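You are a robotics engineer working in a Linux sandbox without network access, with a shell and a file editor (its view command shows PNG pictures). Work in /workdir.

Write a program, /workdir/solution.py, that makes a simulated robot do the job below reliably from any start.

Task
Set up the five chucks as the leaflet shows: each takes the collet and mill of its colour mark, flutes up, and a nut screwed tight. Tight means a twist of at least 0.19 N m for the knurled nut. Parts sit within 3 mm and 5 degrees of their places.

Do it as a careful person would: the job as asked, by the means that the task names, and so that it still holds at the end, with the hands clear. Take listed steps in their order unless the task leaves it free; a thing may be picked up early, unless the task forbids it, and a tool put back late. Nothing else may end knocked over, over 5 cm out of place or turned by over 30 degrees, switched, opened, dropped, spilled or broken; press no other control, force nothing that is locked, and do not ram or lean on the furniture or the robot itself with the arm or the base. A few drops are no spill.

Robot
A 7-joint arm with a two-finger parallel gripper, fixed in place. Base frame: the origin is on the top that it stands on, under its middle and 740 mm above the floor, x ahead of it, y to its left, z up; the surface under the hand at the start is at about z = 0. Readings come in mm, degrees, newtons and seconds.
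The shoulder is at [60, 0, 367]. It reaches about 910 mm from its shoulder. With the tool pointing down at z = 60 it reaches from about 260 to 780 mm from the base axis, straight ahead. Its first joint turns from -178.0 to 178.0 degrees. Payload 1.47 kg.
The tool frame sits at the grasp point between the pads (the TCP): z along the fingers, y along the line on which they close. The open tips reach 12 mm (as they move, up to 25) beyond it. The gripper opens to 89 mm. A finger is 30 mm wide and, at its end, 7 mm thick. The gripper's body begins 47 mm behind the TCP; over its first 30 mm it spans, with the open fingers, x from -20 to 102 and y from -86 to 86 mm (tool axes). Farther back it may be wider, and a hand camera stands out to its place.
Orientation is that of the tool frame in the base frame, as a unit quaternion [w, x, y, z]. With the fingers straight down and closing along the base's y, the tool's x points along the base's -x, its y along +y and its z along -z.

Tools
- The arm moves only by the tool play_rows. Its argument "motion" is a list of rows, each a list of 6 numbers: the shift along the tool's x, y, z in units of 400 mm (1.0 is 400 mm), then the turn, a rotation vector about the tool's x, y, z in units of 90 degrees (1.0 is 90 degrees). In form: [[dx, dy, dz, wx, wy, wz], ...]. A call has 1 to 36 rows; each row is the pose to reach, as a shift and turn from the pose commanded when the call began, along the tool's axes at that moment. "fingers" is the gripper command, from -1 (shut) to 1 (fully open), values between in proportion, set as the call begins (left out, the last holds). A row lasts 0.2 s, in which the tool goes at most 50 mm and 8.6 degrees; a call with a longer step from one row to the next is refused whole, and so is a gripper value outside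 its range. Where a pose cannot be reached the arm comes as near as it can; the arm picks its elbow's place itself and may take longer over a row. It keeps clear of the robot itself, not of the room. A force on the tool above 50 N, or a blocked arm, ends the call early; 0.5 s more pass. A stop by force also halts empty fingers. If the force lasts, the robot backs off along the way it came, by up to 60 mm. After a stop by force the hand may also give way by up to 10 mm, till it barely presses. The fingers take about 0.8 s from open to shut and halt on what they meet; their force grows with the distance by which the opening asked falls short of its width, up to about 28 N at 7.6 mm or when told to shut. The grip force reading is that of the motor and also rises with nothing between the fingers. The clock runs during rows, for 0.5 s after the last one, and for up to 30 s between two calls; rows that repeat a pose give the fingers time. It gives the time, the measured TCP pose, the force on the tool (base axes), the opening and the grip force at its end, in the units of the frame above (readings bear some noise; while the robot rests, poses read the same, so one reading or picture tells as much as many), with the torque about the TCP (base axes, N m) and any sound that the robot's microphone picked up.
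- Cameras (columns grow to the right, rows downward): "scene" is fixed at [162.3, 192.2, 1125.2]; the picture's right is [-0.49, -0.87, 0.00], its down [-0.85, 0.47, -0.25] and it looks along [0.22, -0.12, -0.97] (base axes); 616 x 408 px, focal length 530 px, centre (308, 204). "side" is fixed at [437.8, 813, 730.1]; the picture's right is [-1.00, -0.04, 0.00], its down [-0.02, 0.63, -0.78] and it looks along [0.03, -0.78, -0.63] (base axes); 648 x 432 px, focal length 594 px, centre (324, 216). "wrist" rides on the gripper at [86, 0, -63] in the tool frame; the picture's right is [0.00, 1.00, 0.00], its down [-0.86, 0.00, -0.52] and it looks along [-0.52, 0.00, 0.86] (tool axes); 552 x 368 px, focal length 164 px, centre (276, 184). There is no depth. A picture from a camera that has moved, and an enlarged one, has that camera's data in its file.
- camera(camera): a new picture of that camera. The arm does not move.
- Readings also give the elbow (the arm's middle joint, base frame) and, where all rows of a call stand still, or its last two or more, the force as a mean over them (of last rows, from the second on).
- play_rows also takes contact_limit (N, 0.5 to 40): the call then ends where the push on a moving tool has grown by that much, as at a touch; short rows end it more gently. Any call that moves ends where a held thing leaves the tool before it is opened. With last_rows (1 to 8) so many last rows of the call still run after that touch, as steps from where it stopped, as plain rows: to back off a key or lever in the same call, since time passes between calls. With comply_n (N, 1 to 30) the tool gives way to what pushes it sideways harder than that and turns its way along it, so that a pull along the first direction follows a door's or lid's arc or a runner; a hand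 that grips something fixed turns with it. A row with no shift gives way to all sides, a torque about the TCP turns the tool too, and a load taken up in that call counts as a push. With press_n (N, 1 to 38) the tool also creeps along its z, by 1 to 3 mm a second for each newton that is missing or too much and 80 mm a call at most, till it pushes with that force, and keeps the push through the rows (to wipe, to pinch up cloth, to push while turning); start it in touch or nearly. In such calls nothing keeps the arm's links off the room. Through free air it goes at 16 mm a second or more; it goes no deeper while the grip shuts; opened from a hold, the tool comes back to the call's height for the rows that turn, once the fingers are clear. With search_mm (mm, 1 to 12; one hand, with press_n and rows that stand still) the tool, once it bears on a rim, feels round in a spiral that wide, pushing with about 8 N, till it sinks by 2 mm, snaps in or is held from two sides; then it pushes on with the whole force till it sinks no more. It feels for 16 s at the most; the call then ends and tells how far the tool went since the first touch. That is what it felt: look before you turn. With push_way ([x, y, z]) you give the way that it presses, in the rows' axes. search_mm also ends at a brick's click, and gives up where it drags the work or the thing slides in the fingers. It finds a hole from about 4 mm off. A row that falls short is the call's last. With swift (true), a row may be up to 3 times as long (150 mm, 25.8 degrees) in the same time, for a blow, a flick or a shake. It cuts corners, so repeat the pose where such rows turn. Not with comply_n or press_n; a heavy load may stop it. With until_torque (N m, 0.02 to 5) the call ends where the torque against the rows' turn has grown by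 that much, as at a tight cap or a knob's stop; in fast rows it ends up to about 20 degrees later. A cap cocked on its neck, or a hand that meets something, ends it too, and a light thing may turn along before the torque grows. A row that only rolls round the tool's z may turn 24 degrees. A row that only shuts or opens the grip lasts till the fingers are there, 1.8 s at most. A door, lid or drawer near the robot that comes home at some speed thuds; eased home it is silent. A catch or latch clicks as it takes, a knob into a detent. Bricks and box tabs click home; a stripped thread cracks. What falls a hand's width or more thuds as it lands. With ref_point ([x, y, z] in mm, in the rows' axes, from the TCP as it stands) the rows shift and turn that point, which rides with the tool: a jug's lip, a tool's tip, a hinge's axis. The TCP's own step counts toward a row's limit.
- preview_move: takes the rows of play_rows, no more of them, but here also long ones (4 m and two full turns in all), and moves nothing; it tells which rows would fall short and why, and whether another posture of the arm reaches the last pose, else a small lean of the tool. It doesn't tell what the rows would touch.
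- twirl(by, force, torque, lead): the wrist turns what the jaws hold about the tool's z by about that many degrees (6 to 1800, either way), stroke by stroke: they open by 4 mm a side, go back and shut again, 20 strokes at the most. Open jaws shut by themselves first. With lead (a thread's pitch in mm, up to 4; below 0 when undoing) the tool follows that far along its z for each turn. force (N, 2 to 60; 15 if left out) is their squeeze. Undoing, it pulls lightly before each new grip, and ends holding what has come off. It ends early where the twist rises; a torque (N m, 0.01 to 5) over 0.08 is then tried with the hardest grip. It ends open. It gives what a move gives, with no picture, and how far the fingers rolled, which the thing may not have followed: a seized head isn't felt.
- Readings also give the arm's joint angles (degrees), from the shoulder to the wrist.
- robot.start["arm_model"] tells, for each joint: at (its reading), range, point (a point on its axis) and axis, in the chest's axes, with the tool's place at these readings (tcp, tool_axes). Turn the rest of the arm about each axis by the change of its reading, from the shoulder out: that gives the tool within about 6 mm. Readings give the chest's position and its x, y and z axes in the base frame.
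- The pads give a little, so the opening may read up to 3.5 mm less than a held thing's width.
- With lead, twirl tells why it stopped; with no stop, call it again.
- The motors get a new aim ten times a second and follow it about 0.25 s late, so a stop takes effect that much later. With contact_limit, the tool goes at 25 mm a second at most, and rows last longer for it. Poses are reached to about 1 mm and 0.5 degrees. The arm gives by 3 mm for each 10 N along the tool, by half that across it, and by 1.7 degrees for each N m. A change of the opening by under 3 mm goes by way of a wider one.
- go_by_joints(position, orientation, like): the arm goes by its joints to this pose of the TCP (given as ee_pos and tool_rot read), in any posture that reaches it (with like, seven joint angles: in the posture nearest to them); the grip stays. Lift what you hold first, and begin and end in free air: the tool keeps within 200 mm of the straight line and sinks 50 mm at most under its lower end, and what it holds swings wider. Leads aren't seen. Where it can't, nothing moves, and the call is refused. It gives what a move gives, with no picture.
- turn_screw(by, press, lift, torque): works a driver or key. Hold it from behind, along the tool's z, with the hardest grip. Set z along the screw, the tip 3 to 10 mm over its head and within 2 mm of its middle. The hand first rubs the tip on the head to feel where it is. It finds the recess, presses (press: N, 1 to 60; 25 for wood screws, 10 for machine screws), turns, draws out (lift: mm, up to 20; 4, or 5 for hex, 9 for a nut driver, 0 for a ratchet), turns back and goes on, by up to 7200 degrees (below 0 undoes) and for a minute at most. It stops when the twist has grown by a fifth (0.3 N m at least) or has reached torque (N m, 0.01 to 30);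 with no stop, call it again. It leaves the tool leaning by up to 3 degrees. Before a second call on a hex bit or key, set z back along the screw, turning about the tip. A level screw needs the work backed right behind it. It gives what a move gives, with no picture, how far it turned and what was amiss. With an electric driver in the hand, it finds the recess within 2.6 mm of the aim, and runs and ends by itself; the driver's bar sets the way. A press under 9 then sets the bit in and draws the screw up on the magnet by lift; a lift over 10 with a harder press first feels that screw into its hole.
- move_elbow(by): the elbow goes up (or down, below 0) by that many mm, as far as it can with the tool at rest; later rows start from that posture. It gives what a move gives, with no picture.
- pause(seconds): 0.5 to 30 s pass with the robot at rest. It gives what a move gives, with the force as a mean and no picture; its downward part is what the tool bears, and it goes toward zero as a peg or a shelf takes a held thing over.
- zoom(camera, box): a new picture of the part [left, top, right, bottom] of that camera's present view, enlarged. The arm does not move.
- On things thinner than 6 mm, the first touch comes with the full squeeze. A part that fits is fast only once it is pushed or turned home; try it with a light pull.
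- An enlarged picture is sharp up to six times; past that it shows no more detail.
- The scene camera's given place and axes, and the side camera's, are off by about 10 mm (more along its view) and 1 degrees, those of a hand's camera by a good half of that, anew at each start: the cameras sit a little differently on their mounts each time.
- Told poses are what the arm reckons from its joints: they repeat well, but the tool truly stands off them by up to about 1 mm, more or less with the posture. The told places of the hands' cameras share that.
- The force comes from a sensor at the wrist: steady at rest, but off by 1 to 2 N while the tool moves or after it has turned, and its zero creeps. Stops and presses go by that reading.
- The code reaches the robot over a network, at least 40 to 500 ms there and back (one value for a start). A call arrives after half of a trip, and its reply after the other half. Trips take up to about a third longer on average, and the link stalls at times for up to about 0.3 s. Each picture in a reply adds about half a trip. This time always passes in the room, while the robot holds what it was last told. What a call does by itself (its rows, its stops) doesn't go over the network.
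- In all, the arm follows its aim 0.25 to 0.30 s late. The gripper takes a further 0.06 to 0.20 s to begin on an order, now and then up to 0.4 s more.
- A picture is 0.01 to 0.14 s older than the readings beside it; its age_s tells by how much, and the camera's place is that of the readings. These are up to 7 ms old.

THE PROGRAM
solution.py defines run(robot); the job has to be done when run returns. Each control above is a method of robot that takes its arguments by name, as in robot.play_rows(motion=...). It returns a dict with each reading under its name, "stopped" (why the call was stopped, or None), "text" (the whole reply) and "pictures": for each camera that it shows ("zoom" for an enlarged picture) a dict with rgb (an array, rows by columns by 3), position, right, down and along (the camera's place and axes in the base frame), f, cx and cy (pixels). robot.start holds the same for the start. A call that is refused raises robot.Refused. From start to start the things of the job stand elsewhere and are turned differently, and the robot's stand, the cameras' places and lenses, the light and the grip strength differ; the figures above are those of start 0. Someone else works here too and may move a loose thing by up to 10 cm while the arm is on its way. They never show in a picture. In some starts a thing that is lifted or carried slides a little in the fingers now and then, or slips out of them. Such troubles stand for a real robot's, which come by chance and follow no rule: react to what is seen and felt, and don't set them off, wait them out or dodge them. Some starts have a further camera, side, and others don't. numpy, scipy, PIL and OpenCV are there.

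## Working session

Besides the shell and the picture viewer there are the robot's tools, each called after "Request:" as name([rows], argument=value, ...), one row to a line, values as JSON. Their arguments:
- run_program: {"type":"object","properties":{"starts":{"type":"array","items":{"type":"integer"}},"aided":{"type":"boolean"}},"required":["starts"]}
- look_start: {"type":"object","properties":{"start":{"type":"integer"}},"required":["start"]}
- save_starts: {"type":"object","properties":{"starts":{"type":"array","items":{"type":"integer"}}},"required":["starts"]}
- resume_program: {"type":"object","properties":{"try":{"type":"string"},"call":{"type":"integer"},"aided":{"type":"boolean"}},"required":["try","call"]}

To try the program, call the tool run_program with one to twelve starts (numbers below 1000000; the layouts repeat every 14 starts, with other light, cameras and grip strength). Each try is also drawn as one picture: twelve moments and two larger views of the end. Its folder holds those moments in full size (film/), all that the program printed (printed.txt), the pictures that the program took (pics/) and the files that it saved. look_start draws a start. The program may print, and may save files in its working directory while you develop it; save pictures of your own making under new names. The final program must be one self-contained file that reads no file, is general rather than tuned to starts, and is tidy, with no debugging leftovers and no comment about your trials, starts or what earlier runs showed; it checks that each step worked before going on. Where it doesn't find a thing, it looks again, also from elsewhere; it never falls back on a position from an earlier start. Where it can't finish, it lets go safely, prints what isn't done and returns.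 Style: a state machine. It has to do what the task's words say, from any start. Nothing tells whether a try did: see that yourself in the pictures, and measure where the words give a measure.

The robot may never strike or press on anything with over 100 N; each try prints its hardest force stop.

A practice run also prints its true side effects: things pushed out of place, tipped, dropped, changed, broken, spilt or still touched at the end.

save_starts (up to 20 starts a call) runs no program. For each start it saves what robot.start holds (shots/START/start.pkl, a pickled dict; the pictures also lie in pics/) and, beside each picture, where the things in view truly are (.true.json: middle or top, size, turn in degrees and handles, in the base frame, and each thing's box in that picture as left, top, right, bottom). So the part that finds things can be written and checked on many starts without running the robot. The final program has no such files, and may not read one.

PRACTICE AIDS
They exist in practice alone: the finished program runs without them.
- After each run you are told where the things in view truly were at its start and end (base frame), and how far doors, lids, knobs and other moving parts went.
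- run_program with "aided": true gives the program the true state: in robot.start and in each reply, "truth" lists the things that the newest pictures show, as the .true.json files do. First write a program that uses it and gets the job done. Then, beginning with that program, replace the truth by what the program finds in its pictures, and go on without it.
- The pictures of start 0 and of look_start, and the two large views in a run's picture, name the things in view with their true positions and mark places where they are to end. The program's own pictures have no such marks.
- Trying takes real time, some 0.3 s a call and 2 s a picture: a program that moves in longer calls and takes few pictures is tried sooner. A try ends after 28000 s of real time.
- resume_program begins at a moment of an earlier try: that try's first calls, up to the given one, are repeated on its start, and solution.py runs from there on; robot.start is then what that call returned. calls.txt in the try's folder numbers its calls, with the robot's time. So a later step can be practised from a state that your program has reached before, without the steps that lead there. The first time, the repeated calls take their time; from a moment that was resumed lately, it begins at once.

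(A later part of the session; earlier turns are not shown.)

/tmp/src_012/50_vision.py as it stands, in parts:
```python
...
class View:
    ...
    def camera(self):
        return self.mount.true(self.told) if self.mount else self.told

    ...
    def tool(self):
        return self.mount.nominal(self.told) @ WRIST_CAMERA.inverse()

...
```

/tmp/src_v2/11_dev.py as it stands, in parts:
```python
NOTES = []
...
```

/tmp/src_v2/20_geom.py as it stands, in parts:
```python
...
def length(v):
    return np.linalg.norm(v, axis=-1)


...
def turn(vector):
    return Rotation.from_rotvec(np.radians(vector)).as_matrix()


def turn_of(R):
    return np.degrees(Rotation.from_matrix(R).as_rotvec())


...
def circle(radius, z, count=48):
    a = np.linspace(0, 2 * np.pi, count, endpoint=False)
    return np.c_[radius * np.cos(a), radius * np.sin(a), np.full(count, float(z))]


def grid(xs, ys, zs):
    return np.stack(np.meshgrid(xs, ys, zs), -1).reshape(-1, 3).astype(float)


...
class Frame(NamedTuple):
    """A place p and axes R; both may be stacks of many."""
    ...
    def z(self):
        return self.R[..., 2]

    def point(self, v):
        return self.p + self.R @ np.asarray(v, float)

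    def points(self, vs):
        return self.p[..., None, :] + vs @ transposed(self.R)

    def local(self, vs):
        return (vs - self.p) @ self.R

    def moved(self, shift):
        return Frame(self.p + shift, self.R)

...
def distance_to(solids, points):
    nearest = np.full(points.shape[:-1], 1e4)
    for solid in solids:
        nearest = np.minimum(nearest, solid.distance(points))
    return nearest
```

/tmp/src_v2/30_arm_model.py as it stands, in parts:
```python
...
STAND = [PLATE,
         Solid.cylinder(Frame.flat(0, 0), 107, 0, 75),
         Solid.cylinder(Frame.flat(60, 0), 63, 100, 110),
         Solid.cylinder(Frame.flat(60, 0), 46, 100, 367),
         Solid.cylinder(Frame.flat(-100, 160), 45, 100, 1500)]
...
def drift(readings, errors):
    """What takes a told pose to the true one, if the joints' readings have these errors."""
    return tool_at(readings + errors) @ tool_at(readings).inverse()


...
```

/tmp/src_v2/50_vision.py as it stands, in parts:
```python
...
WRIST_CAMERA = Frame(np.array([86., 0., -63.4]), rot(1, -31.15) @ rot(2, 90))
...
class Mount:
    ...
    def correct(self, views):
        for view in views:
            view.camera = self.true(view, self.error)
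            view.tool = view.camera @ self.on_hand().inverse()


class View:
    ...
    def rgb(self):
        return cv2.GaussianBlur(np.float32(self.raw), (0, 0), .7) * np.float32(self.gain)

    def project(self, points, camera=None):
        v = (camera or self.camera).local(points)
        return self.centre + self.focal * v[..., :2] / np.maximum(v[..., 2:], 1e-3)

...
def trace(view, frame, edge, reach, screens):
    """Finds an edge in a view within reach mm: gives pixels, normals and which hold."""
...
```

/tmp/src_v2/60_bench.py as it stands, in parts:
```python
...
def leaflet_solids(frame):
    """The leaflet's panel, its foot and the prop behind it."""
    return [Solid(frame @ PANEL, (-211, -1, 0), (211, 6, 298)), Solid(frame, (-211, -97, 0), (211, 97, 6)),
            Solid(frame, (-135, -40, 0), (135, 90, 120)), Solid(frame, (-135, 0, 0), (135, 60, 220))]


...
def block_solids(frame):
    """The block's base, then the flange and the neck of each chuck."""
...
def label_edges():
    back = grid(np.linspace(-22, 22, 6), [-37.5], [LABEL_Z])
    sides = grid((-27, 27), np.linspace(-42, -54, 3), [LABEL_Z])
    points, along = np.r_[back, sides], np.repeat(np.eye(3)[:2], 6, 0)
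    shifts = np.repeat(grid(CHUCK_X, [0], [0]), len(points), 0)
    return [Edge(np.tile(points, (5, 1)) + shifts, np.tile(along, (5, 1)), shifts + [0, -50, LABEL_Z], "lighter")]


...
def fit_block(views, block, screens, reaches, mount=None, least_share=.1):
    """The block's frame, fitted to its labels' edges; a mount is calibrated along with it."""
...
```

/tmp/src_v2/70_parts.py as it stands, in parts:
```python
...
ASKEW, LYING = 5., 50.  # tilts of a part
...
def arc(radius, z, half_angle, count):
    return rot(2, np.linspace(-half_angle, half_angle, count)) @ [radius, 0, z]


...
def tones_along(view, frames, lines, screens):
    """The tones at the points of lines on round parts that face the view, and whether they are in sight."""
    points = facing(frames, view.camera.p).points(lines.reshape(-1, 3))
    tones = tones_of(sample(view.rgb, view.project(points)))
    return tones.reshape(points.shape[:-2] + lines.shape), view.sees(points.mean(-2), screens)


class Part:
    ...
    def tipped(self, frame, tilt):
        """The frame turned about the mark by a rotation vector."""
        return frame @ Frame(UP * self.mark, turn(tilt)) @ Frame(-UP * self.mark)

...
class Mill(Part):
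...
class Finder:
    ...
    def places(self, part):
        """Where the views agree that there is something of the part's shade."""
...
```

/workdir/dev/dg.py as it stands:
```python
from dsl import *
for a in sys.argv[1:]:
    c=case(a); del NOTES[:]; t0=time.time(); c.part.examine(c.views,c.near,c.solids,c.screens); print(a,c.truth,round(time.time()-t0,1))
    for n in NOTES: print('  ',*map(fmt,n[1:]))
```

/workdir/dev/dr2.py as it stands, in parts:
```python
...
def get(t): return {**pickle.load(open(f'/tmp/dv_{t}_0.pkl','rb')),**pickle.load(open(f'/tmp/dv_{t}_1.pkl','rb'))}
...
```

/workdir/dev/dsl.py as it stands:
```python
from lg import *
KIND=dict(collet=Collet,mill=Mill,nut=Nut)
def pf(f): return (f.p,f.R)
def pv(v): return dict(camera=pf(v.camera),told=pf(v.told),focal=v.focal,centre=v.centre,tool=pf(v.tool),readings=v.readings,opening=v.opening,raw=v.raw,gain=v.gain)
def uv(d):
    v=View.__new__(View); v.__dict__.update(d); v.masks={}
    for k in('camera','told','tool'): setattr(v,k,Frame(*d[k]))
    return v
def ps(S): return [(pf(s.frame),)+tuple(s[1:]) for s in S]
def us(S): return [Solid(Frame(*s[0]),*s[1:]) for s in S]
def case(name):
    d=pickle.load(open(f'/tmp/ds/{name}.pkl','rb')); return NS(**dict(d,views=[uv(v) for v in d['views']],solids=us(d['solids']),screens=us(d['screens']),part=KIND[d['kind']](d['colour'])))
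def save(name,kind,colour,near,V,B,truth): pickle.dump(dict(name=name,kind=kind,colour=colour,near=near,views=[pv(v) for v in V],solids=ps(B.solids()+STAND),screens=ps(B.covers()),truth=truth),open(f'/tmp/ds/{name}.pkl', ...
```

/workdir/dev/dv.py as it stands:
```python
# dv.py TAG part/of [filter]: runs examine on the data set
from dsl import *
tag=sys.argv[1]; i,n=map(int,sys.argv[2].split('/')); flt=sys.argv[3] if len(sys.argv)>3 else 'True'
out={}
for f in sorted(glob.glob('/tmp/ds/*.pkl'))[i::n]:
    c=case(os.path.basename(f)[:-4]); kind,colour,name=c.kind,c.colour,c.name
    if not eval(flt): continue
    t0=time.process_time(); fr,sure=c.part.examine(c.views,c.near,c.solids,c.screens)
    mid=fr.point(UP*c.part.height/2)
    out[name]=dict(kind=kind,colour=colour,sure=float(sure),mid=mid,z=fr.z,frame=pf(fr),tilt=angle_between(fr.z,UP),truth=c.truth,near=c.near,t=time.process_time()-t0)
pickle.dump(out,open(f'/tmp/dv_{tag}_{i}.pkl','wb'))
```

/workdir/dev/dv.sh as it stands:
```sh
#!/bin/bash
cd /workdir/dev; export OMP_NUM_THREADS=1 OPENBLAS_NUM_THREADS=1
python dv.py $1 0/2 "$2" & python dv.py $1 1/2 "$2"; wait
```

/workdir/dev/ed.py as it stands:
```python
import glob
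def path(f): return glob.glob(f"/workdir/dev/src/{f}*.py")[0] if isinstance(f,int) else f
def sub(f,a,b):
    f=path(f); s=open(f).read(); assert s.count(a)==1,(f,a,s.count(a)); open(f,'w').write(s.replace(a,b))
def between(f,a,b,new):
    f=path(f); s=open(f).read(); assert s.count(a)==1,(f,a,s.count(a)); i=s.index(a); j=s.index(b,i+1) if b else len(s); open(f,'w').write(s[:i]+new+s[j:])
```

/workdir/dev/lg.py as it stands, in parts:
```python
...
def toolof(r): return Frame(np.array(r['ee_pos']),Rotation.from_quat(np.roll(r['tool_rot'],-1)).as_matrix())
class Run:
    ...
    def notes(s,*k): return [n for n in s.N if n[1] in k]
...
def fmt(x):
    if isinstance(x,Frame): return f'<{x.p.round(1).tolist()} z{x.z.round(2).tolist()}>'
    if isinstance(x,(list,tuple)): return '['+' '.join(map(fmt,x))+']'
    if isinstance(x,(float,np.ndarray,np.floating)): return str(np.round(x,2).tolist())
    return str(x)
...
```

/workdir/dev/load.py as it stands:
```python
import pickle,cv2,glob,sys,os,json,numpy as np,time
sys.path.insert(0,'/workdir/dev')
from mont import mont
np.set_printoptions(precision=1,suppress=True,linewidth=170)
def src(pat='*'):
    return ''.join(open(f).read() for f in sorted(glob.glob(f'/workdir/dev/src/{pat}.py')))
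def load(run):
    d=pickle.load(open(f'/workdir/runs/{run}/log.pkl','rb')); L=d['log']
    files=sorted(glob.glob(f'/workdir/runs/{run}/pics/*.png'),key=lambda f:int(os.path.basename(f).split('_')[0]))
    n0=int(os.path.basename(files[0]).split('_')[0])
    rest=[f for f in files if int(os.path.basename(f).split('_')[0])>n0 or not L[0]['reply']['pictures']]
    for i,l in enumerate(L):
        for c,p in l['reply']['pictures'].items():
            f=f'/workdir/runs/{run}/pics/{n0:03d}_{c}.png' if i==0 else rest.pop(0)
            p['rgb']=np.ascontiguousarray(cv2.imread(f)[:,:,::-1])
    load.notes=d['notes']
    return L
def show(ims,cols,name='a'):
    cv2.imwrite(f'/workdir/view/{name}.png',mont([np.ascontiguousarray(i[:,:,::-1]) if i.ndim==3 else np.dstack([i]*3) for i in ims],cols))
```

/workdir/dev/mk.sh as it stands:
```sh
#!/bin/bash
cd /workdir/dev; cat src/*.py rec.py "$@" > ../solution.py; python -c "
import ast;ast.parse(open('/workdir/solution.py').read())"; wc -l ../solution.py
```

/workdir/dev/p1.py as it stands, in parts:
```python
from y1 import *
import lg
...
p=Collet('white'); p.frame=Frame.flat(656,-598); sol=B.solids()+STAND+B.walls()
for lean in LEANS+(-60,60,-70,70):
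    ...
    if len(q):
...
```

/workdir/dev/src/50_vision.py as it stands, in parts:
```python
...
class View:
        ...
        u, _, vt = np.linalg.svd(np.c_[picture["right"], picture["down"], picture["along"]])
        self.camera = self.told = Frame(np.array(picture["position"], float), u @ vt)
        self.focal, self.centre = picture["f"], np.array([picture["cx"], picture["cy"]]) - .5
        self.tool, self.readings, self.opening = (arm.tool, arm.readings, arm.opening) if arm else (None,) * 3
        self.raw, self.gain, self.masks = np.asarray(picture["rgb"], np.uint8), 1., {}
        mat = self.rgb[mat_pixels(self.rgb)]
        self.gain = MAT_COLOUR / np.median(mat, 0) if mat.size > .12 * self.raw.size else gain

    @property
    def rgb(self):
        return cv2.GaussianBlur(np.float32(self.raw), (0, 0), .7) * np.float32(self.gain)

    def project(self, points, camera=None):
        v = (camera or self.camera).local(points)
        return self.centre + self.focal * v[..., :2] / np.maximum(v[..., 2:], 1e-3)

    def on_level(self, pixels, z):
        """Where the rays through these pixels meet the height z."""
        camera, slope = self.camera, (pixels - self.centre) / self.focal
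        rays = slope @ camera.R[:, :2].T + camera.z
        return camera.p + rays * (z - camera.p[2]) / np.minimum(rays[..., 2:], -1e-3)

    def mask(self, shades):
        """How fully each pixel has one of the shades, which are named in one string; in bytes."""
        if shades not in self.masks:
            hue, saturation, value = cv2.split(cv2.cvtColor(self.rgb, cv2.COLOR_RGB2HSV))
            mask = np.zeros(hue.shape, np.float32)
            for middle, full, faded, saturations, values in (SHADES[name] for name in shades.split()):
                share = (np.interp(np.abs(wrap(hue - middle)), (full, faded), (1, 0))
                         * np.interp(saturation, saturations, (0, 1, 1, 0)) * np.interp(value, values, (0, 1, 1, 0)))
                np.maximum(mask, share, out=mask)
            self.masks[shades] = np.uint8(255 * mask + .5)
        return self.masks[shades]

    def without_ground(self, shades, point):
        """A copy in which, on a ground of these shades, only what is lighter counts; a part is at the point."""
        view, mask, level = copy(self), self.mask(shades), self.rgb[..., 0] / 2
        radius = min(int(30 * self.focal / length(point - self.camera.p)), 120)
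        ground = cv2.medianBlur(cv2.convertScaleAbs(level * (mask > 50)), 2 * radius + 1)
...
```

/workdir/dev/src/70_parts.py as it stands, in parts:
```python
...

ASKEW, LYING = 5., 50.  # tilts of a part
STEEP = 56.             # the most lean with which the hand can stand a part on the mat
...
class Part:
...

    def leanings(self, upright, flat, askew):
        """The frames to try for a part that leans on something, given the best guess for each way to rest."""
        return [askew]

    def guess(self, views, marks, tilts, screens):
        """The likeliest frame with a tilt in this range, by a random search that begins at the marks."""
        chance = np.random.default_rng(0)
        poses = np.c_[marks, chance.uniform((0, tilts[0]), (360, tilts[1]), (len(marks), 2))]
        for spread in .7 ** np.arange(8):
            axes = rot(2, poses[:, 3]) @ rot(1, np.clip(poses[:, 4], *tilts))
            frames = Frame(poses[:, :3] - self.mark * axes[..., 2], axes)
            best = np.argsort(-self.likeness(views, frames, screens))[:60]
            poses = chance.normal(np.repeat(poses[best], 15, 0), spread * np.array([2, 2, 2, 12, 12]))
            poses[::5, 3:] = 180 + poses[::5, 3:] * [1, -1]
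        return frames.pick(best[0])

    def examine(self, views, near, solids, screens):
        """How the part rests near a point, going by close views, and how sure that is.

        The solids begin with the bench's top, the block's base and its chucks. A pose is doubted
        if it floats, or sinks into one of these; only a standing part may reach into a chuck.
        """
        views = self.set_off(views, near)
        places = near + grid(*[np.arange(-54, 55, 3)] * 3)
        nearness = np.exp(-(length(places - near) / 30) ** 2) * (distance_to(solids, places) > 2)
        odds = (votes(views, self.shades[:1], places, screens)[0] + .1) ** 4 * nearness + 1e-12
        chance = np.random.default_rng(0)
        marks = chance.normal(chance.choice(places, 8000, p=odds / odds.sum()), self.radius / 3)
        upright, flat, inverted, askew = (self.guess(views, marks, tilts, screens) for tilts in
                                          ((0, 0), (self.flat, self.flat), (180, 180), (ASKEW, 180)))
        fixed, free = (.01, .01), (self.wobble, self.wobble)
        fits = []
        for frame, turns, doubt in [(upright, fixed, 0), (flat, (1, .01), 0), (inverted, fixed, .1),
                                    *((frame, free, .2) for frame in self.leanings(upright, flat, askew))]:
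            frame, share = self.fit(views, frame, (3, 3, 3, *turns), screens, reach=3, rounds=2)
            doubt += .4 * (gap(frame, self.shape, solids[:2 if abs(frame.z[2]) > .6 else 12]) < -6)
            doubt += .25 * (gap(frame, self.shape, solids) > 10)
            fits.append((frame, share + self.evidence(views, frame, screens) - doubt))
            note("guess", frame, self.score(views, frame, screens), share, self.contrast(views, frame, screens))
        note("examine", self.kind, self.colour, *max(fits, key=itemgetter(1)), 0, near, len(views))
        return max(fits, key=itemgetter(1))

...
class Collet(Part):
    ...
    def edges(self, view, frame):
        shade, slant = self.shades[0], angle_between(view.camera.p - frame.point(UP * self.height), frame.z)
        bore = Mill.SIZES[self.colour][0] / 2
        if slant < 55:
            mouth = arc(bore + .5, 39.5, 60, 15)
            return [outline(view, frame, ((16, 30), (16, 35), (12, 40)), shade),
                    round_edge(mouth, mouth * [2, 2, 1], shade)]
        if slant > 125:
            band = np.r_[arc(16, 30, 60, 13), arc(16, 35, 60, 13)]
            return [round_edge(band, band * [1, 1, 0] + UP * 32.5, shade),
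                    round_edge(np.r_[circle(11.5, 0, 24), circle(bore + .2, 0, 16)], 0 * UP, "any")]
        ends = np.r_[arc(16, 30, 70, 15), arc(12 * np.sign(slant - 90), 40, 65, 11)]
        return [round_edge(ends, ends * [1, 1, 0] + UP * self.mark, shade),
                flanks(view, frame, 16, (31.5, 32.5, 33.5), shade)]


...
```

```bash
cd /workdir/dev; python - <<'E'
from ed import *
sub(70,"""        upright, flat, inverted, askew = (self.guess(views, marks, tilts, screens) for tilts in
                                          ((0, 0), (self.flat, self.flat), (180, 180), (ASKEW, 180)))
""","""        upright, flat, askew = (self.guess(views, marks, tilts, screens) for tilts in
                                ((0, 0), (self.flat, self.flat), (ASKEW, 180)))
        inverted = self.guess(views, self.inverted_marks(marks, places, solids), (180, 180), screens)
""")
sub(70,'''    def guess(self, views, marks, tilts, screens):''','''    def inverted_marks(self, marks, places, solids):
        """Where among the places its mark may be if it is upside down, given those that show its shade."""
        return marks

    def guess(self, views, marks, tilts, screens):''')
sub(70,'''    def leanings(self, upright, flat, askew):
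        return [askew] + [self.tipped(upright, tilt) for tilt in circle(2 * self.wobble, 0, 4)]
''','''    @property
    def bore(self):
        return Mill.SIZES[self.colour][0] / 2

    def leanings(self, upright, flat, askew):
        return [askew] + [self.tipped(upright, tilt) for tilt in circle(2 * self.wobble, 0, 4)]

    def inverted_marks(self, marks, places, solids):
        grounded = places[np.abs(distance_to(solids, places) - (self.height - self.mark)) <= 1.5]
        return (grounded[:, None] + grid((0, 1.5), (0, 1.5), [0])).reshape(-1, 3) if len(grounded) else marks

    def likeness(self, views, frames, screens):
        """On its head a collet hides its colour and mirrors the ground; what shows is the ring of its foot."""
        inverted, total, seen = frames.z[..., 2] < -.999, 0., .3
        lines = np.array([circle(radius, 0, 12) for radius in (self.bore - 1.5, self.bore + 1.5, 10, 13)])
        for view in views if inverted.all() else ():
            tones, weight = tones_along(view, frames, lines, screens)
            within, inner, outer, around = np.moveaxis(tones, -3, 0)
            step = np.minimum(np.maximum(inner - within, 0).sum(-1), np.abs(outer - around).sum(-1))
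            total = total + weight * (step / (step + np.abs(outer - inner).sum(-1) + .4)).mean(-1)
            seen = seen + weight
        return super().likeness(views, frames, screens) * (1 - inverted.all() * W0) + W1 * total / seen
''')
sub(70,"""        bore = Mill.SIZES[self.colour][0] / 2
        if slant < 55:
            mouth = arc(bore + .5""","""        if slant < 55:
            mouth = arc(self.bore + .5""")
sub(70,"circle(bore + .2, 0, 16)","circle(self.bore + .2, 0, 16)")
sub(70,"ASKEW, LYING = 5., 50.","W0,W1=.7,1.5\nASKEW, LYING = 5., 50.")
E
cat lg.py | head -12; ./mk.sh; ls /tmp/ds | grep 034; export OMP_NUM_THREADS=1; (./py dg.py 027_190_125 027_190_163 027_190_184 027_190_228 > /tmp/g0 & ./py dg.py 031_232_103 031_232_88 034_305_63 >/tmp/g1; wait); cat /tmp/g0 /tmp/g1 | awk '/^0/{n=0} {n++} n<=4||/examine/' | cut -c1-140
```

```text
from load import *
exec(src())
from types import SimpleNamespace as NS
def thaw(x):
    if isinstance(x,dict) and 'F' in x: return Frame(*x['F'])
    if isinstance(x,list): return [thaw(y) for y in x]
    return x
def toolof(r): return Frame(np.array(r['ee_pos']),Rotation.from_quat(np.roll(r['tool_rot'],-1)).as_matrix())
class Run:
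    def __init__(s,name):
        s.name=name=name if '_start' in name else name.replace('_','_start')
        d=pickle.load(open(f'/workdir/runs/{name}/log.pkl','rb')); s.L=d['log']; s.N=thaw(d['notes']); s.m=Mount()
2597 ../solution.py
023_191_1034.pkl
034_305_104.pkl
034_305_128.pkl
034_305_134.pkl
034_305_63.pkl
034_305_71.pkl
034_305_76.pkl
027_190_125 {'centre': [320.0, -263.0, 20.0], 'tilt': 180} 4.4
   guess <[320.0, -262.0, -0.6] z[-0.0, -0.0, 1.0]> 0.71 0.18 0.009999999776482582
   guess <[304.8, -228.6, 21.6] z[0.42, -0.89, 0.15]> 0.64 0.26 -0.07000000029802322
   guess <[321.0, -262.2, 40.3] z[-0.0, 0.0, -1.0]> 0.55 0.89 0.12999999523162842
   examine collet white <[321.0, -262.2, 40.3] z[-0.0, 0.0, -1.0]> 1.25 0 [320.0, -262.0, 10.0] 3
027_190_163 {'centre': [320.0, -263.0, 20.0], 'tilt': 180} 4.5
   guess <[323.3, -266.4, 1.9] z[-0.0, 0.0, 1.0]> 0.68 0.14 0.05999999865889549
   guess <[309.5, -291.1, 31.9] z[0.5, 0.85, 0.15]> 0.48 0.28 0.07000000029802322
   guess <[320.8, -262.5, 39.7] z[-0.0, 0.0, -1.0]> 0.66 0.84 0.20999999344348907
   examine collet white <[320.8, -262.5, 39.7] z[-0.0, 0.0, -1.0]> 1.2 0 [304.0, -214.0, 35.0] 3
027_190_184 {'centre': [329.0, -301.0, 20.0], 'tilt': 180} 6.9
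   guess <[329.4, -297.8, 18.1] z[-0.0, -0.0, 1.0]> 0.34 0.1 0.09000000357627869
   guess <[299.3, -282.6, 25.6] z[0.89, -0.43, 0.15]> 0.63 0.26 -0.12999999523162842
   guess <[330.2, -300.3, 40.2] z[-0.0, 0.0, -1.0]> 0.26 0.89 0.2199999988079071
   examine collet white <[330.2, -300.3, 40.2] z[-0.0, 0.0, -1.0]> 1.23 0 [356.97, -285.55, 7.69] 3
027_190_228 {'centre': [329.0, -301.0, 20.0], 'tilt': 180} 5.7
   guess <[328.4, -299.4, -1.7] z[-0.0, -0.0, 1.0]> 0.75 0.17 -0.009999999776482582
   guess <[326.8, -334.5, 28.3] z[0.2, 0.97, 0.15]> 0.48 0.15 -0.14000000059604645
   guess <[330.3, -300.2, 40.5] z[-0.0, 0.0, -1.0]> 0.6 0.9 0.12999999523162842
   examine collet white <[330.3, -300.2, 40.5] z[-0.0, 0.0, -1.0]> 1.24 0 [332.0, -302.0, 10.0] 3
031_232_103 {'centre': [508.0, -558.0, 20.0], 'tilt': 180} 5.5
   guess <[507.3, -558.2, -25.1] z[-0.0, -0.0, 1.0]> 0.41 0.36 -0.019999999552965164
   guess <[562.1, -492.1, 26.1] z[-0.35, -0.93, 0.15]> 0.39 0.1 0.36000001430511475
   guess <[507.4, -557.9, 39.5] z[0.0, -0.0, -1.0]> 0.56 0.61 -0.029999999329447746
   examine collet white <[507.4, -557.9, 39.5] z[0.0, -0.0, -1.0]> 0.88 0 [502.8, -559.35, 5.93] 3
031_232_88 {'centre': [322.0, -559.0, 20.0], 'tilt': 180} 6.1
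   guess <[376.9, -585.3, -24.4] z[0.0, 0.0, 1.0]> 0.44 0.12 -0.07999999821186066
   guess <[349.8, -589.7, -9.9] z[0.97, -0.2, 0.15]> 0.44 0.17 0.05000000074505806
   guess <[321.6, -559.1, 39.7] z[-0.0, -0.0, -1.0]> 0.48 0.94 0.07000000029802322
   examine collet white <[321.6, -559.1, 39.7] z[-0.0, -0.0, -1.0]> 1.18 0 [360.12, -596.21, 38.0] 3
034_305_63 {'centre': [401.0, 218.0, 20.0], 'tilt': 180} 8.2
   guess <[402.1, 222.0, 20.0] z[0.0, 0.0, 1.0]> 0.29 0.1 -0.09000000357627869
   guess <[390.3, 187.9, 19.6] z[0.44, 0.89, 0.15]> 0.39 0.17 -0.09000000357627869
   guess <[405.3, 223.6, 43.1] z[-0.0, -0.0, -1.0]> 0.21 0.49 0.23999999463558197
   examine collet white <[405.3, 223.6, 43.1] z[-0.0, -0.0, -1.0]> 0.79 0 [401.0, 218.0, 30.0] 3
```

```bash
cd /workdir/dev; (./dv.sh new "kind=='collet'" > /tmp/dvnew.log 2>&1 &) ; ./py - <<'E'
from lg import *
R=Run('034_305')
T={t['name']:t['centre'] for e in R.L for t in e['reply'].get('truth',[])}
for n in R.N:
    if n[1] in('block fit','mount','bench','labels','fixture'): print(n[0],n[1],fmt(n[2:]))
for k,c,f in R.notes('found')[0][2]:
    if f is not None and k!='nut':
        t=[v for n,v in T.items() if n.startswith(c) and k in n][0]; print(k,c,(f.p[:2]-t[:2]).round(1))
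for s in ('032_240','032_243','032_232','031_230','031_235','030_210'):
    R=Run(s); print(s,[fmt(n[2:]) for n in R.notes('block fit')[1:2]])
E
```

```text
18 fixture [0.550000011920929]
18 labels [[0.85 0.83 0.51 0.45 0.52]]
18 block fit [[0.06 0.08 -0.03] 0.29]
18 fixture [0.7900000214576721]
18 fixture [0.6399999856948853]
34 block fit [[-0.02 0.0 0.09 0.67 -2.0 -14.36 -0.27 0.58 0.26 -0.0 0.03 0.24 -0.4 0.03 -0.11 0.0] 0.84]
34 mount [[0.67, -2.0, -14.36, -0.27, 0.58, 0.26, -0.0, 0.03, 0.24, -0.4, 0.03, -0.11, 0.0]]
34 fixture [0.5299999713897705]
34 labels [[0.95 0.97 0.92 0.91 0.85]]
34 block fit [[0.02 -0.01 -0.0] 0.83]
34 fixture [0.800000011920929]
34 fixture [0.6499999761581421]
38 bench [<[343.0, 22.3, 0.0] z[0.0, 0.0, 1.0]> [<[558.9, -162.4, 0.0] z[0.0, 0.0, 1.0]> <[646.6, 199.6, 0.0] z[0.0, 0.0, 1.0]> <[193.1, -266.0, 0.0] z[0.0, 0.0, 1.0]>]]
collet red [ 5.7 -0.2]
collet yellow [11.   6.2]
collet green [6.  0.4]
collet blue [5.  2.6]
mill red [9.9 7.8]
mill yellow [12.9  5.1]
mill green [11.9  8.4]
mill blue [9.9 9.6]
mill white [11.9  6.2]
032_240 ['[[0.02 0.04 -0.01 -7.74 1.67 6.42 0.07 -0.56 -0.11 0.0 0.05 0.17 -0.06 0.04 0.01 -0.0] 0.97]']
032_243 ['[[-0.02 -0.0 -0.0 1.68 5.57 -7.5 0.66 -0.11 -0.16 0.0 0.0 -0.1 0.05 -0.0 0.02 -0.0] 1.0]']
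032_232 ['[[-0.02 -0.0 0.0 3.51 -3.32 2.76 -0.07 0.09 -0.36 -0.0 0.01 -0.03 0.01 -0.02 -0.01 -0.01] 1.0]']
031_230 ['[[0.01 0.02 -0.0 0.48 -2.41 -9.66 0.09 -0.29 -0.15 0.0 0.05 0.05 -0.03 -0.0 0.01 0.0] 0.99]']
031_235 ['[[-0.01 -0.0 0.01 -3.28 -0.92 1.59 -0.08 0.16 -0.03 -0.0 -0.09 0.13 0.01 -0.0 0.03 -0.01] 0.99]']Traceback (most recent call last):
  File "<stdin>", line 10, in <module>
  File "/workdir/dev/lg.py", line 12, in __init__
    d=pickle.load(open(f'/workdir/runs/{name}/log.pkl','rb')); s.L=d['log']; s.N=thaw(d['notes']); s.m=Mount()
                  ~~~~^^^^^^^^^^^^^^^^^^^^^^^^^^^^^^^^^^^^^^
FileNotFoundError: [Errno 2] No such file or directory: '/workdir/runs/030_start210/log.pkl'
```

```bash
cd /workdir/dev; sed -n 12,40p lg.py; cat recal.py; cat > cal2.py <<'E'
from lg import *
R=Run(sys.argv[1]); k1=R.notes('mount')[0][0]
ks=[k for k in range(k1) if R.L[k]['name']=='zoom']
print([ (k,(R.view(k).told.p-toolof(R.L[k]['reply']).point(WRIST_CAMERA.p)).round(1).tolist()) for k in ks][::2])
V=[R.view(k) for k in ks]; B=R.notes('bench')[0][2]; ims=[]
for v in V[-6:]+V[2:8:2]:
    im=v.rgb.clip(0,255).astype(np.uint8).copy(); e=label_edges()[0]
    px,nr,seen,found,sc=trace(v,B,e,1.5,block_solids(B)[1:]); pr=v.project(B.points(e.points)); miss=((pr-px)*nr).sum(1)
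    for q,fo,mi,s in zip(pr,found,miss,seen):
        if s: cv2.circle(im,tuple(np.int32(q.round())),2,(255,0,255) if not fo else (0,255,0) if abs(mi)<max(1,.35*sc) else (255,128,0),-1)
    ims.append(cv2.resize(im,(560,374)))
show(ims,3)
E
./py cal2.py 034_305
```

```text
        d=pickle.load(open(f'/workdir/runs/{name}/log.pkl','rb')); s.L=d['log']; s.N=thaw(d['notes']); s.m=Mount()
        files=sorted(glob.glob(f'/workdir/runs/{name}/pics/*.png'),key=lambda f:int(os.path.basename(f).split('_')[0]))
        n0=int(os.path.basename(files[0]).split('_')[0]); rest=[f for f in files if int(os.path.basename(f).split('_')[0])>n0 or not s.L[0]['reply']['pictures']]
        for i,l in enumerate(s.L):
            r=l['reply']
            if 'ee_pos' in r: tool,o,q=toolof(r),r['opening'],np.array(r['joint angles'])
            l['tool'],l['opening'],l['q']=tool,o,q
            for c,p in r['pictures'].items():
                p['file']=f'/workdir/runs/{name}/pics/{n0:03d}_{c}.png' if i==0 else rest.pop(0)
                if c=='wrist' or l['kw'].get('camera')=='wrist': s.m.compare(Frame(np.array(p['position'])),tool); l['pic']=p
        for n in s.notes('mount'): s.m.error=np.r_[n[2],np.zeros(7)][:13]
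        if os.path.exists(f'/tmp/cal_{name}.pkl'): s.m.error,s.block=thaw(list(pickle.load(open(f'/tmp/cal_{name}.pkl','rb'))))
        s.bias=np.mean(s.m.offsets,0); s.gain=1.
        W=[i for i,l in enumerate(s.L) if l['name']=='camera' and 'pic' in l][:7]
        if W: s.gain=np.median([s.view(i).gain*np.ones(3) for i in W],0)
    def notes(s,*k): return [n for n in s.N if n[1] in k]
    def view(s,i):
        while 'pic' not in s.L[i]: i-=1
        p=s.L[i]['pic']; l=s.L[i]; v=View(dict(p,rgb=np.ascontiguousarray(cv2.imread(p['file'])[:,:,::-1])),NS(tool=l['tool'],readings=l['q'],opening=l['opening']),s.gain); s.m.correct([v]); return v
    def brief(s,i):
        l=s.L[i]; r=l['reply']; kw={k:(np.round(v,1).tolist() if k in('like','position') else v) for k,v in l['kw'].items() if k not in('motion','orientation','camera','position')}
        if 'motion' in l['kw']: kw['m']=(len(l['kw']['motion']),(np.array(l['kw']['motion'][-1])*[400,400,400,90,90,90]).round(1).tolist())
        x=[t[:90] for t in r.get('text','').split('\n') if any(w in t for w in('stop','reach','sound','went','hear'))]
        return ' '.join(map(str,[i,l['name'],kw,'->',r.get('refused','')]+([r['ee_pos'],'F',r['force'],'o',r['opening'],l['q'].round()] if 'ee_pos' in r else [])+x))
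def draw(v,solids,im=None,col=(255,0,255)):
    im=v.rgb.clip(0,255).astype(np.uint8) if im is None else im
    for s in solids:
        if s.round:
            for z in (s.low[2],s.high[2]): cv2.polylines(im,[np.int32(np.clip(v.project(s.frame.points(circle(s.high[0],z))),-5e3,5e3)*16)],True,col,1,cv2.LINE_AA,4)
from p1 import *
for s in sys.argv[1:]:
    R=Run(s); block=R.notes('bench')[0][2]; scr=STAND[:4]+leaflet_solids(R.notes('bench')[0][3][0])[:1]; i0=R.notes('mount')[0][0]
    V=[R.view(i) for i,l in enumerate(R.L[:i0]) if l['name']=='zoom']
    b=fit_block(V,block,scr,(4,2,1.5),True); pickle.dump([R.m.error,dict(F=(b.p,b.R))],open(f'/tmp/cal_{R.name}.pkl','wb'))
    print(s,R.m.error,(b.p-R.bias-R.L[0]['reply']['truth'][0]['centre'])@b.R)
Traceback (most recent call last):
  File "/workdir/dev/cal2.py", line 4, in <module>
    print([ (k,(R.view(k).told.p-toolof(R.L[k]['reply']).point(WRIST_CAMERA.p)).round(1).tolist()) for k in ks][::2])
                                 ~~~~~~^^^^^^^^^^^^^^^^^
  File "/workdir/dev/lg.py", line 8, in toolof
    def toolof(r): return Frame(np.array(r['ee_pos']),Rotation.from_quat(np.roll(r['tool_rot'],-1)).as_matrix())
                                         ~^^^^^^^^^^
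KeyError: 'ee_pos'
```

View /workdir/view/a.png

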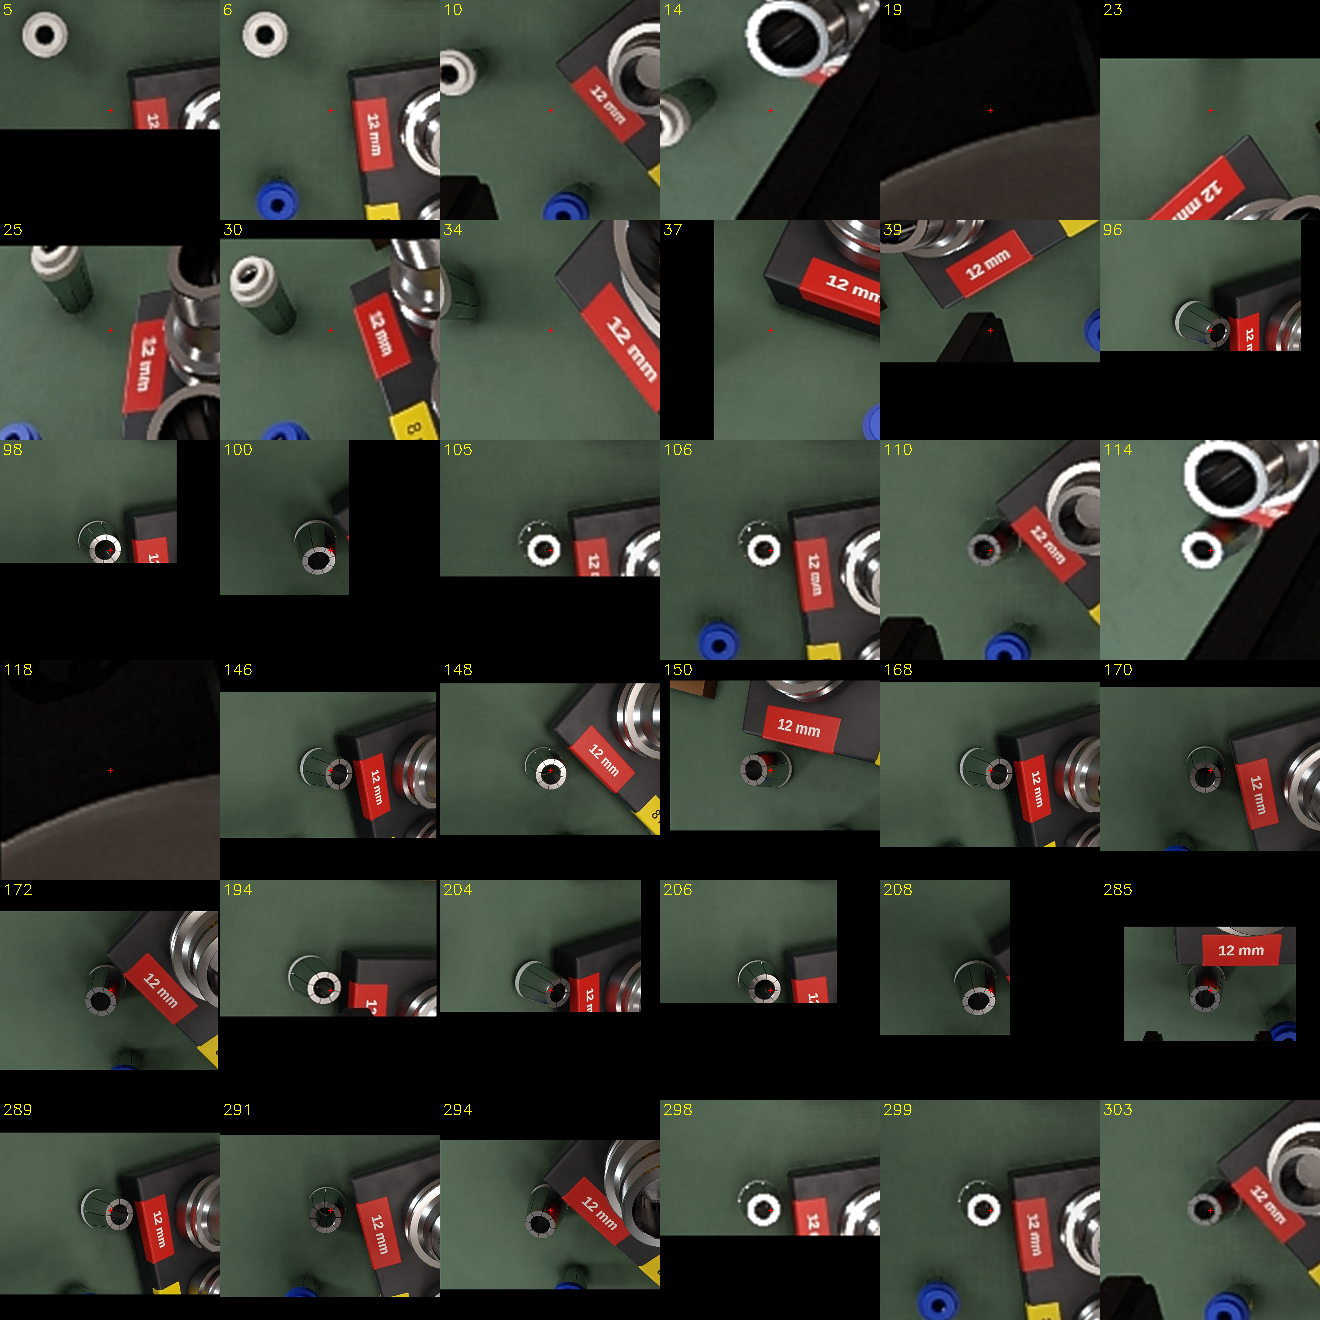

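```bash
cd /workdir/dev; sed -i "s/toolof(R.L\[k\]\['reply'\])/R.L[k]['tool']/" cal2.py; sed -i "3a print(list(R.L[0]['reply']), R.L[0]['tool'].p, np.round(R.m.offsets[:4],1).tolist(), R.bias)" cal2.py; ./py cal2.py 034_305
```

```text
['stopped', 'text', 'time', 'ee_pos', 'tool_rot', 'force', 'wrist_torque', 'opening', 'grasp_force', 'joint angles', 'elbow', 'chest position', 'chest axes', 'taken', 'truth', 'arm_model', 'pictures'] [396.9 278.9 396. ] [[-0.3, -1.7, -7.3], [-0.3, -1.2, -7.4], [-0.3, -1.2, -7.5], [-0.3, -1.3, -7.6]] [ 0.2 -0.4 -6.9]
[(4, [-0.3, -1.2, -7.5]), (8, [-0.7, -0.8, -7.3]), (12, [-0.5, 0.8, -6.8]), (16, [-0.1, 0.3, -7.0]), (20, [0.9, -1.8, -7.1]), (26, [1.1, 1.6, -7.0]), (31, [-1.3, -4.4, -6.1])]
```

View /workdir/view/a.png

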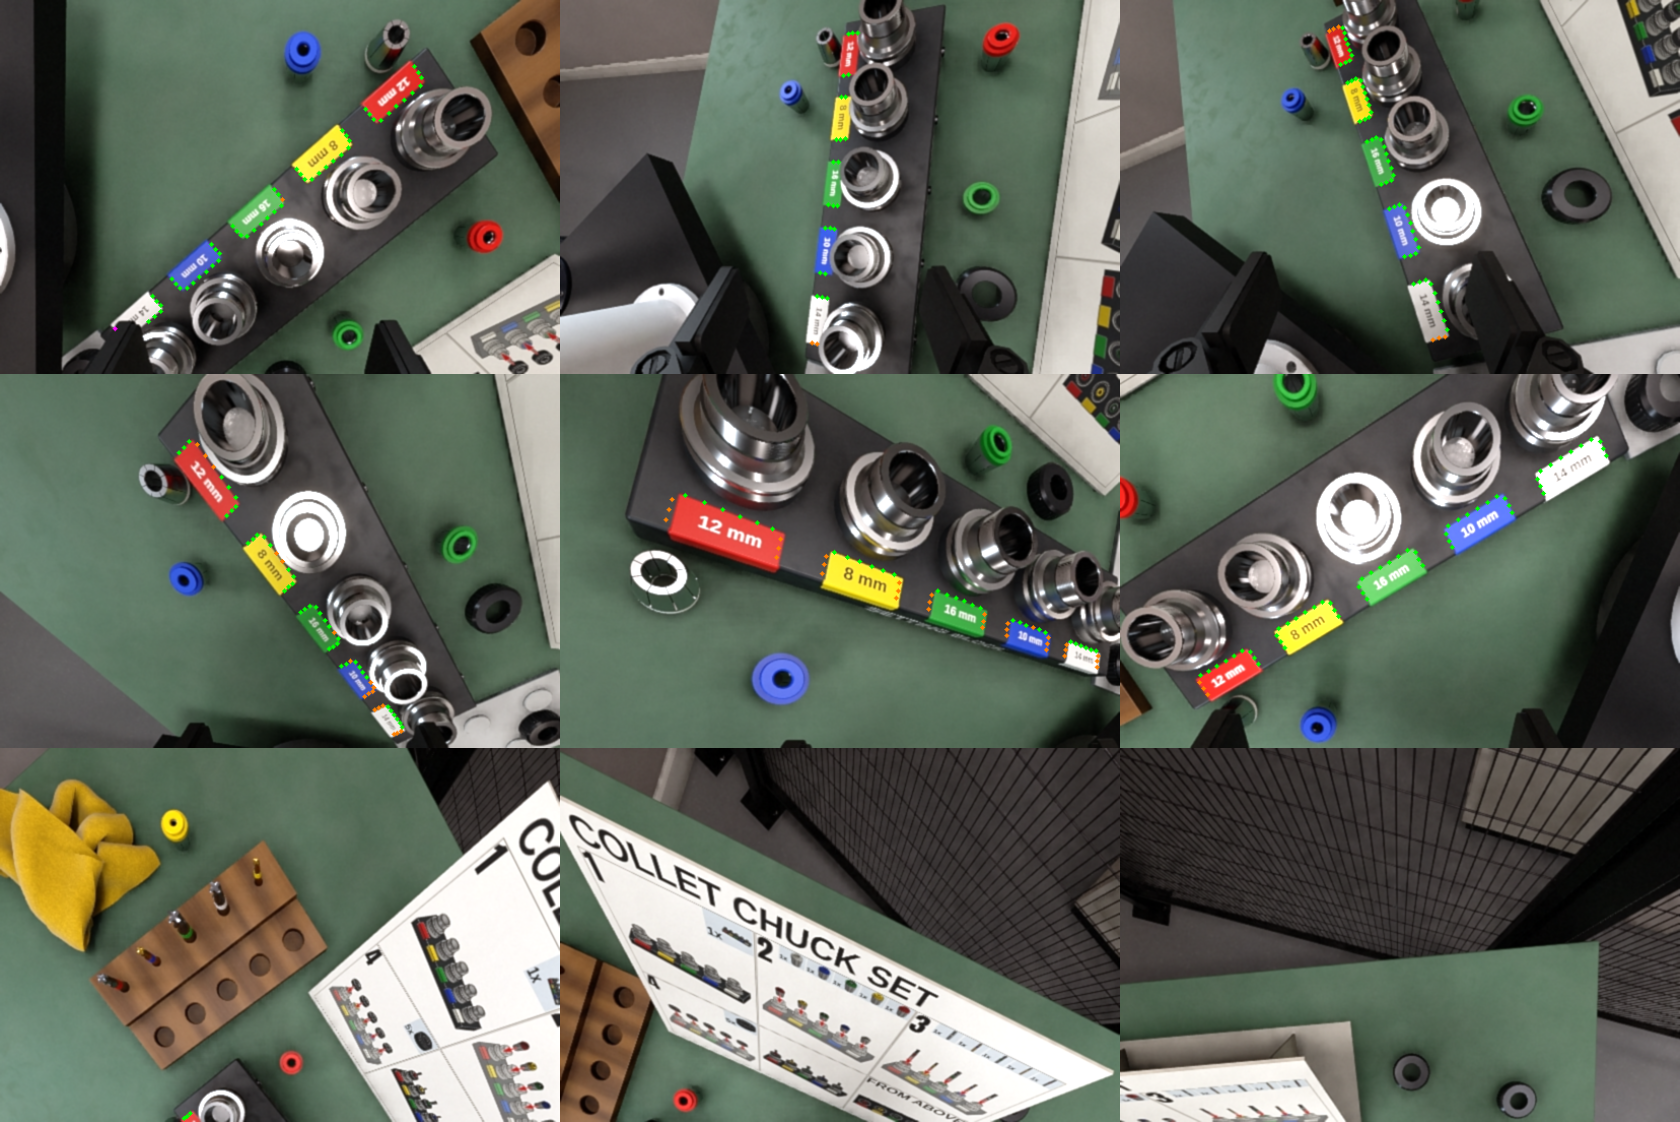

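```bash
cd /workdir/dev; cat > cal3.py <<'E'
from lg import *
out=[]
for f in sorted(glob.glob('/workdir/runs/0[1-3]*/log.pkl')):
    L=pickle.load(open(f,'rb'))['log']; A=[];b=[];rs=[]
    for l in L[:60]:
        r=l['reply']
        if 'ee_pos' in r: tool=toolof(r)
        for c,p in r.get('pictures',{}).items():
            if c=='wrist' or l['kw'].get('camera')=='wrist':
                A.append(np.c_[np.eye(3),tool.R]); b.append(np.array(p['position'])-tool.point(WRIST_CAMERA.p))
                if c=='wrist': rs.append(turn_of((tool.R@WRIST_CAMERA.R).T@np.c_[p['right'],p['down'],p['along']]))
    if len(A)<15: continue
    A=np.concatenate(A); b=np.concatenate(b); x=np.linalg.lstsq(A,b,rcond=None)[0]
    out.append((f.split('/')[3],x,np.abs(A@x-b).max(),np.mean(rs,0)))
X=np.array([o[1] for o in out]); print(len(X),'base sd',X[:-1,:3].std(0).round(2),'tool mean',X[:-1,3:].mean(0).round(2),'sd',X[:-1,3:].std(0).round(2),'resid',max(o[2] for o in out))
for o in sorted(out,key=lambda o:-length(o[1][3:]))[:6]: print(o[0],o[1].round(2),round(o[2],2),o[3].round(2))
D=[]
for f in glob.glob('/workdir/shots/*/start.pkl'):
    r=pickle.load(open(f,'rb')); p=r['pictures']['wrist']; t=toolof(r); D.append((round(float(length(t.local(np.array(p['position']))-WRIST_CAMERA.p)),1),f.split('/')[3]))
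print(len(D),sorted(D)[::-1][:8])
E
./py cal3.py; python dr2.py new
```

```text
86 base sd [0.8 0.7 0.2] tool mean [ 0.1 -0.   0.3] sd [0.1 0.1 0.2] resid 2.1084912452077695
034_start305 [ 0.7 -0.5  0.1 -3.8  0.   6.5] 1.13 [0.  0.1 0.1]
020_start157 [-1.   0.3  0.2 -0.4 -0.   1.1] 0.91 [-0.   0.   0.1]
012_start114 [ 0.6 -1.2  0.3 -0.2  0.2  0.7] 0.98 [ 0.  -0.  -0.1]
022_start175 [-0.2  1.2  0.7  0.1  0.   0.7] 0.73 [-0.   0.1 -0. ]
021_start172 [-1.1  0.5  0.6  0.2  0.2  0.6] 1.4 [ 0. -0. -0.]
020_start154 [ 0.4  1.1  0.7  0.  -0.1  0.7] 0.89 [0.1 0.  0.1]
20 [(1.5, '5'), (1.4, '4'), (1.4, '2'), (1.3, '8'), (1.3, '19'), (1.3, '18'), (1.3, '13'), (1.3, '12')]
Traceback (most recent call last):
  File "/workdir/dev/dr2.py", line 11, in <module>
    A=[get(t) for t in sys.argv[1:]]; keys=[k for k in A[-1] if k in A[0]]
       ~~~^^^
  File "/workdir/dev/dr2.py", line 3, in get
    def get(t): return {**pickle.load(open(f'/tmp/dv_{t}_0.pkl','rb')),**pickle.load(open(f'/tmp/dv_{t}_1.pkl','rb'))}
                                      ~~~~^^^^^^^^^^^^^^^^^^^^^^^^^^^
FileNotFoundError: [Errno 2] No such file or directory: '/tmp/dv_new_0.pkl'
```

```bash
cd /workdir/dev; python - <<'E'
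import json,glob,numpy as np
Z=[(round(json.load(open(f))['position'][2],1),f.split('/')[3]) for f in glob.glob('/workdir/runs/0[23][893]_*/pics/000_wrist.json')]
print(len(Z),sorted(Z)[:5],sorted(Z)[-2:])
E
cat > cal4.py <<'E'
from lg import *
class Mount2(Mount):
    def __init__(self):
        self.error = np.zeros(len(self.SPREAD))
        self.equations = [np.c_[np.diag(np.repeat([.5, .05], 3)), np.zeros(6)]]
    def compare(self, camera, tool):
        self.equations.append(np.c_[np.eye(3), tool.R, camera.p - tool.point(WRIST_CAMERA.p)])
        rows = np.concatenate(self.equations)
        self.bias, self.shift = np.linalg.lstsq(rows[:, :6], rows[:, 6], rcond=None)[0].reshape(2, 3)
    def on_hand(self):
        return WRIST_CAMERA.moved(self.shift) @ Frame(self.error[:3], turn(self.error[3:6]))
    def true(self, view, error):
        return drift(view.readings, error[6:]) @ view.told.moved(-self.bias) @ Frame(error[:3], turn(error[3:6]))
for s in sys.argv[1:]:
    R=Run(s); block=R.notes('bench')[0][2]; scr=STAND[:4]+leaflet_solids(R.notes('bench')[0][3][0])[:1]; i0=R.notes('mount')[0][0]
    V=[R.view(i) for i,l in enumerate(R.L[:i0]) if l['name']=='zoom']
    t=[t['centre'] for e in R.L for t in e['reply'].get('truth',[]) if 'block' in t['name']][0]
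    for M in (Mount,Mount2):
        m=M()
        for l in R.L[:i0]:
            if 'pic' in l: m.compare(Frame(np.array(l['pic']['position'])),l['tool'])
        m.error=R.m.error.copy(); m.correct(V); del NOTES[:]
        b=fit_block(V,block,scr,(7,4,2,1.5) if '305' in s else (2,1.5),m)
        print(s,M.__name__,(b.p-t)[:2].round(1),NOTES[-1][-1],m.error.round(2).tolist(),flush=True)
E
./py cal4.py 034_305 032_240 032_243 032_232 031_230 022_175; python dr2.py new
```

```text
42 [(326.6, '023_start181'), (335.1, '029_start1217'), (337.9, '033_start308'), (340.7, '028_start209'), (341.6, '029_start213')] [(438.7, '029_start1214'), (443.4, '023_start180')]
034_305 Mount [6.  1.3] 0.84 [0.62, -2.02, -14.33, -0.27, 0.59, 0.26, -0.0, 0.03, 0.23, -0.4, 0.04, -0.11, 0.0]
034_305 Mount2 [ 0.4 -0.4] 0.99 [3.28, 4.44, -21.75, 0.15, 0.13, 0.14, -0.0, -0.04, -0.08, 0.03, -0.01, 0.01, 0.0]
032_240 Mount [1.  0.6] 0.98 [-7.69, 1.71, 6.42, 0.08, -0.57, -0.12, 0.0, 0.05, 0.18, -0.06, 0.04, 0.01, -0.0]
032_240 Mount2 [0.7 0.4] 0.98 [-7.64, 1.93, 6.16, 0.09, -0.58, -0.15, 0.0, 0.05, 0.14, -0.05, 0.04, 0.02, -0.0]
032_243 Mount [-0.7 -0. ] 0.99 [1.58, 5.54, -7.52, 0.65, -0.1, -0.15, 0.0, 0.01, -0.09, 0.04, -0.0, 0.02, -0.0]
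032_243 Mount2 [-0.6 -0.1] 0.99 [1.57, 5.57, -7.55, 0.65, -0.09, -0.14, 0.0, 0.0, -0.09, 0.05, -0.0, 0.02, -0.0]
032_232 Mount [-0.3 -0.2] 1.0 [3.54, -3.33, 2.76, -0.07, 0.09, -0.36, 0.0, 0.0, -0.03, 0.01, -0.01, -0.01, -0.01]
032_232 Mount2 [-0.1 -0.1] 1.0 [3.52, -3.21, 2.63, -0.07, 0.09, -0.34, -0.0, -0.01, 0.0, 0.03, -0.02, -0.01, -0.01]
031_230 Mount [0.4 0.1] 0.99 [0.48, -2.42, -9.65, 0.08, -0.29, -0.15, -0.0, 0.05, 0.06, -0.03, -0.0, 0.01, 0.0]
031_230 Mount2 [ 0.4 -0.1] 1.0 [0.63, -2.06, -9.96, 0.12, -0.31, -0.18, 0.0, 0.04, 0.03, -0.03, 0.0, 0.04, 0.0]
022_175 Mount [-0.  -0.3] 0.99 [-0.38, -1.72, -2.5, -0.01, -0.3, -0.23, 0.0, 0.04, 0.05, -0.02, 0.02, 0.05, -0.0]
022_175 Mount2 [-0.  -0.4] 0.99 [-0.32, -1.43, -2.87, 0.01, -0.31, -0.25, -0.0, 0.04, 0.03, 0.0, 0.02, 0.05, -0.0]
Traceback (most recent call last):
  File "/workdir/dev/dr2.py", line 11, in <module>
    A=[get(t) for t in sys.argv[1:]]; keys=[k for k in A[-1] if k in A[0]]
       ~~~^^^
  File "/workdir/dev/dr2.py", line 3, in get
    def get(t): return {**pickle.load(open(f'/tmp/dv_{t}_0.pkl','rb')),**pickle.load(open(f'/tmp/dv_{t}_1.pkl','rb'))}
                                      ~~~~^^^^^^^^^^^^^^^^^^^^^^^^^^^
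FileNotFoundError: [Errno 2] No such file or directory: '/tmp/dv_new_0.pkl'
```

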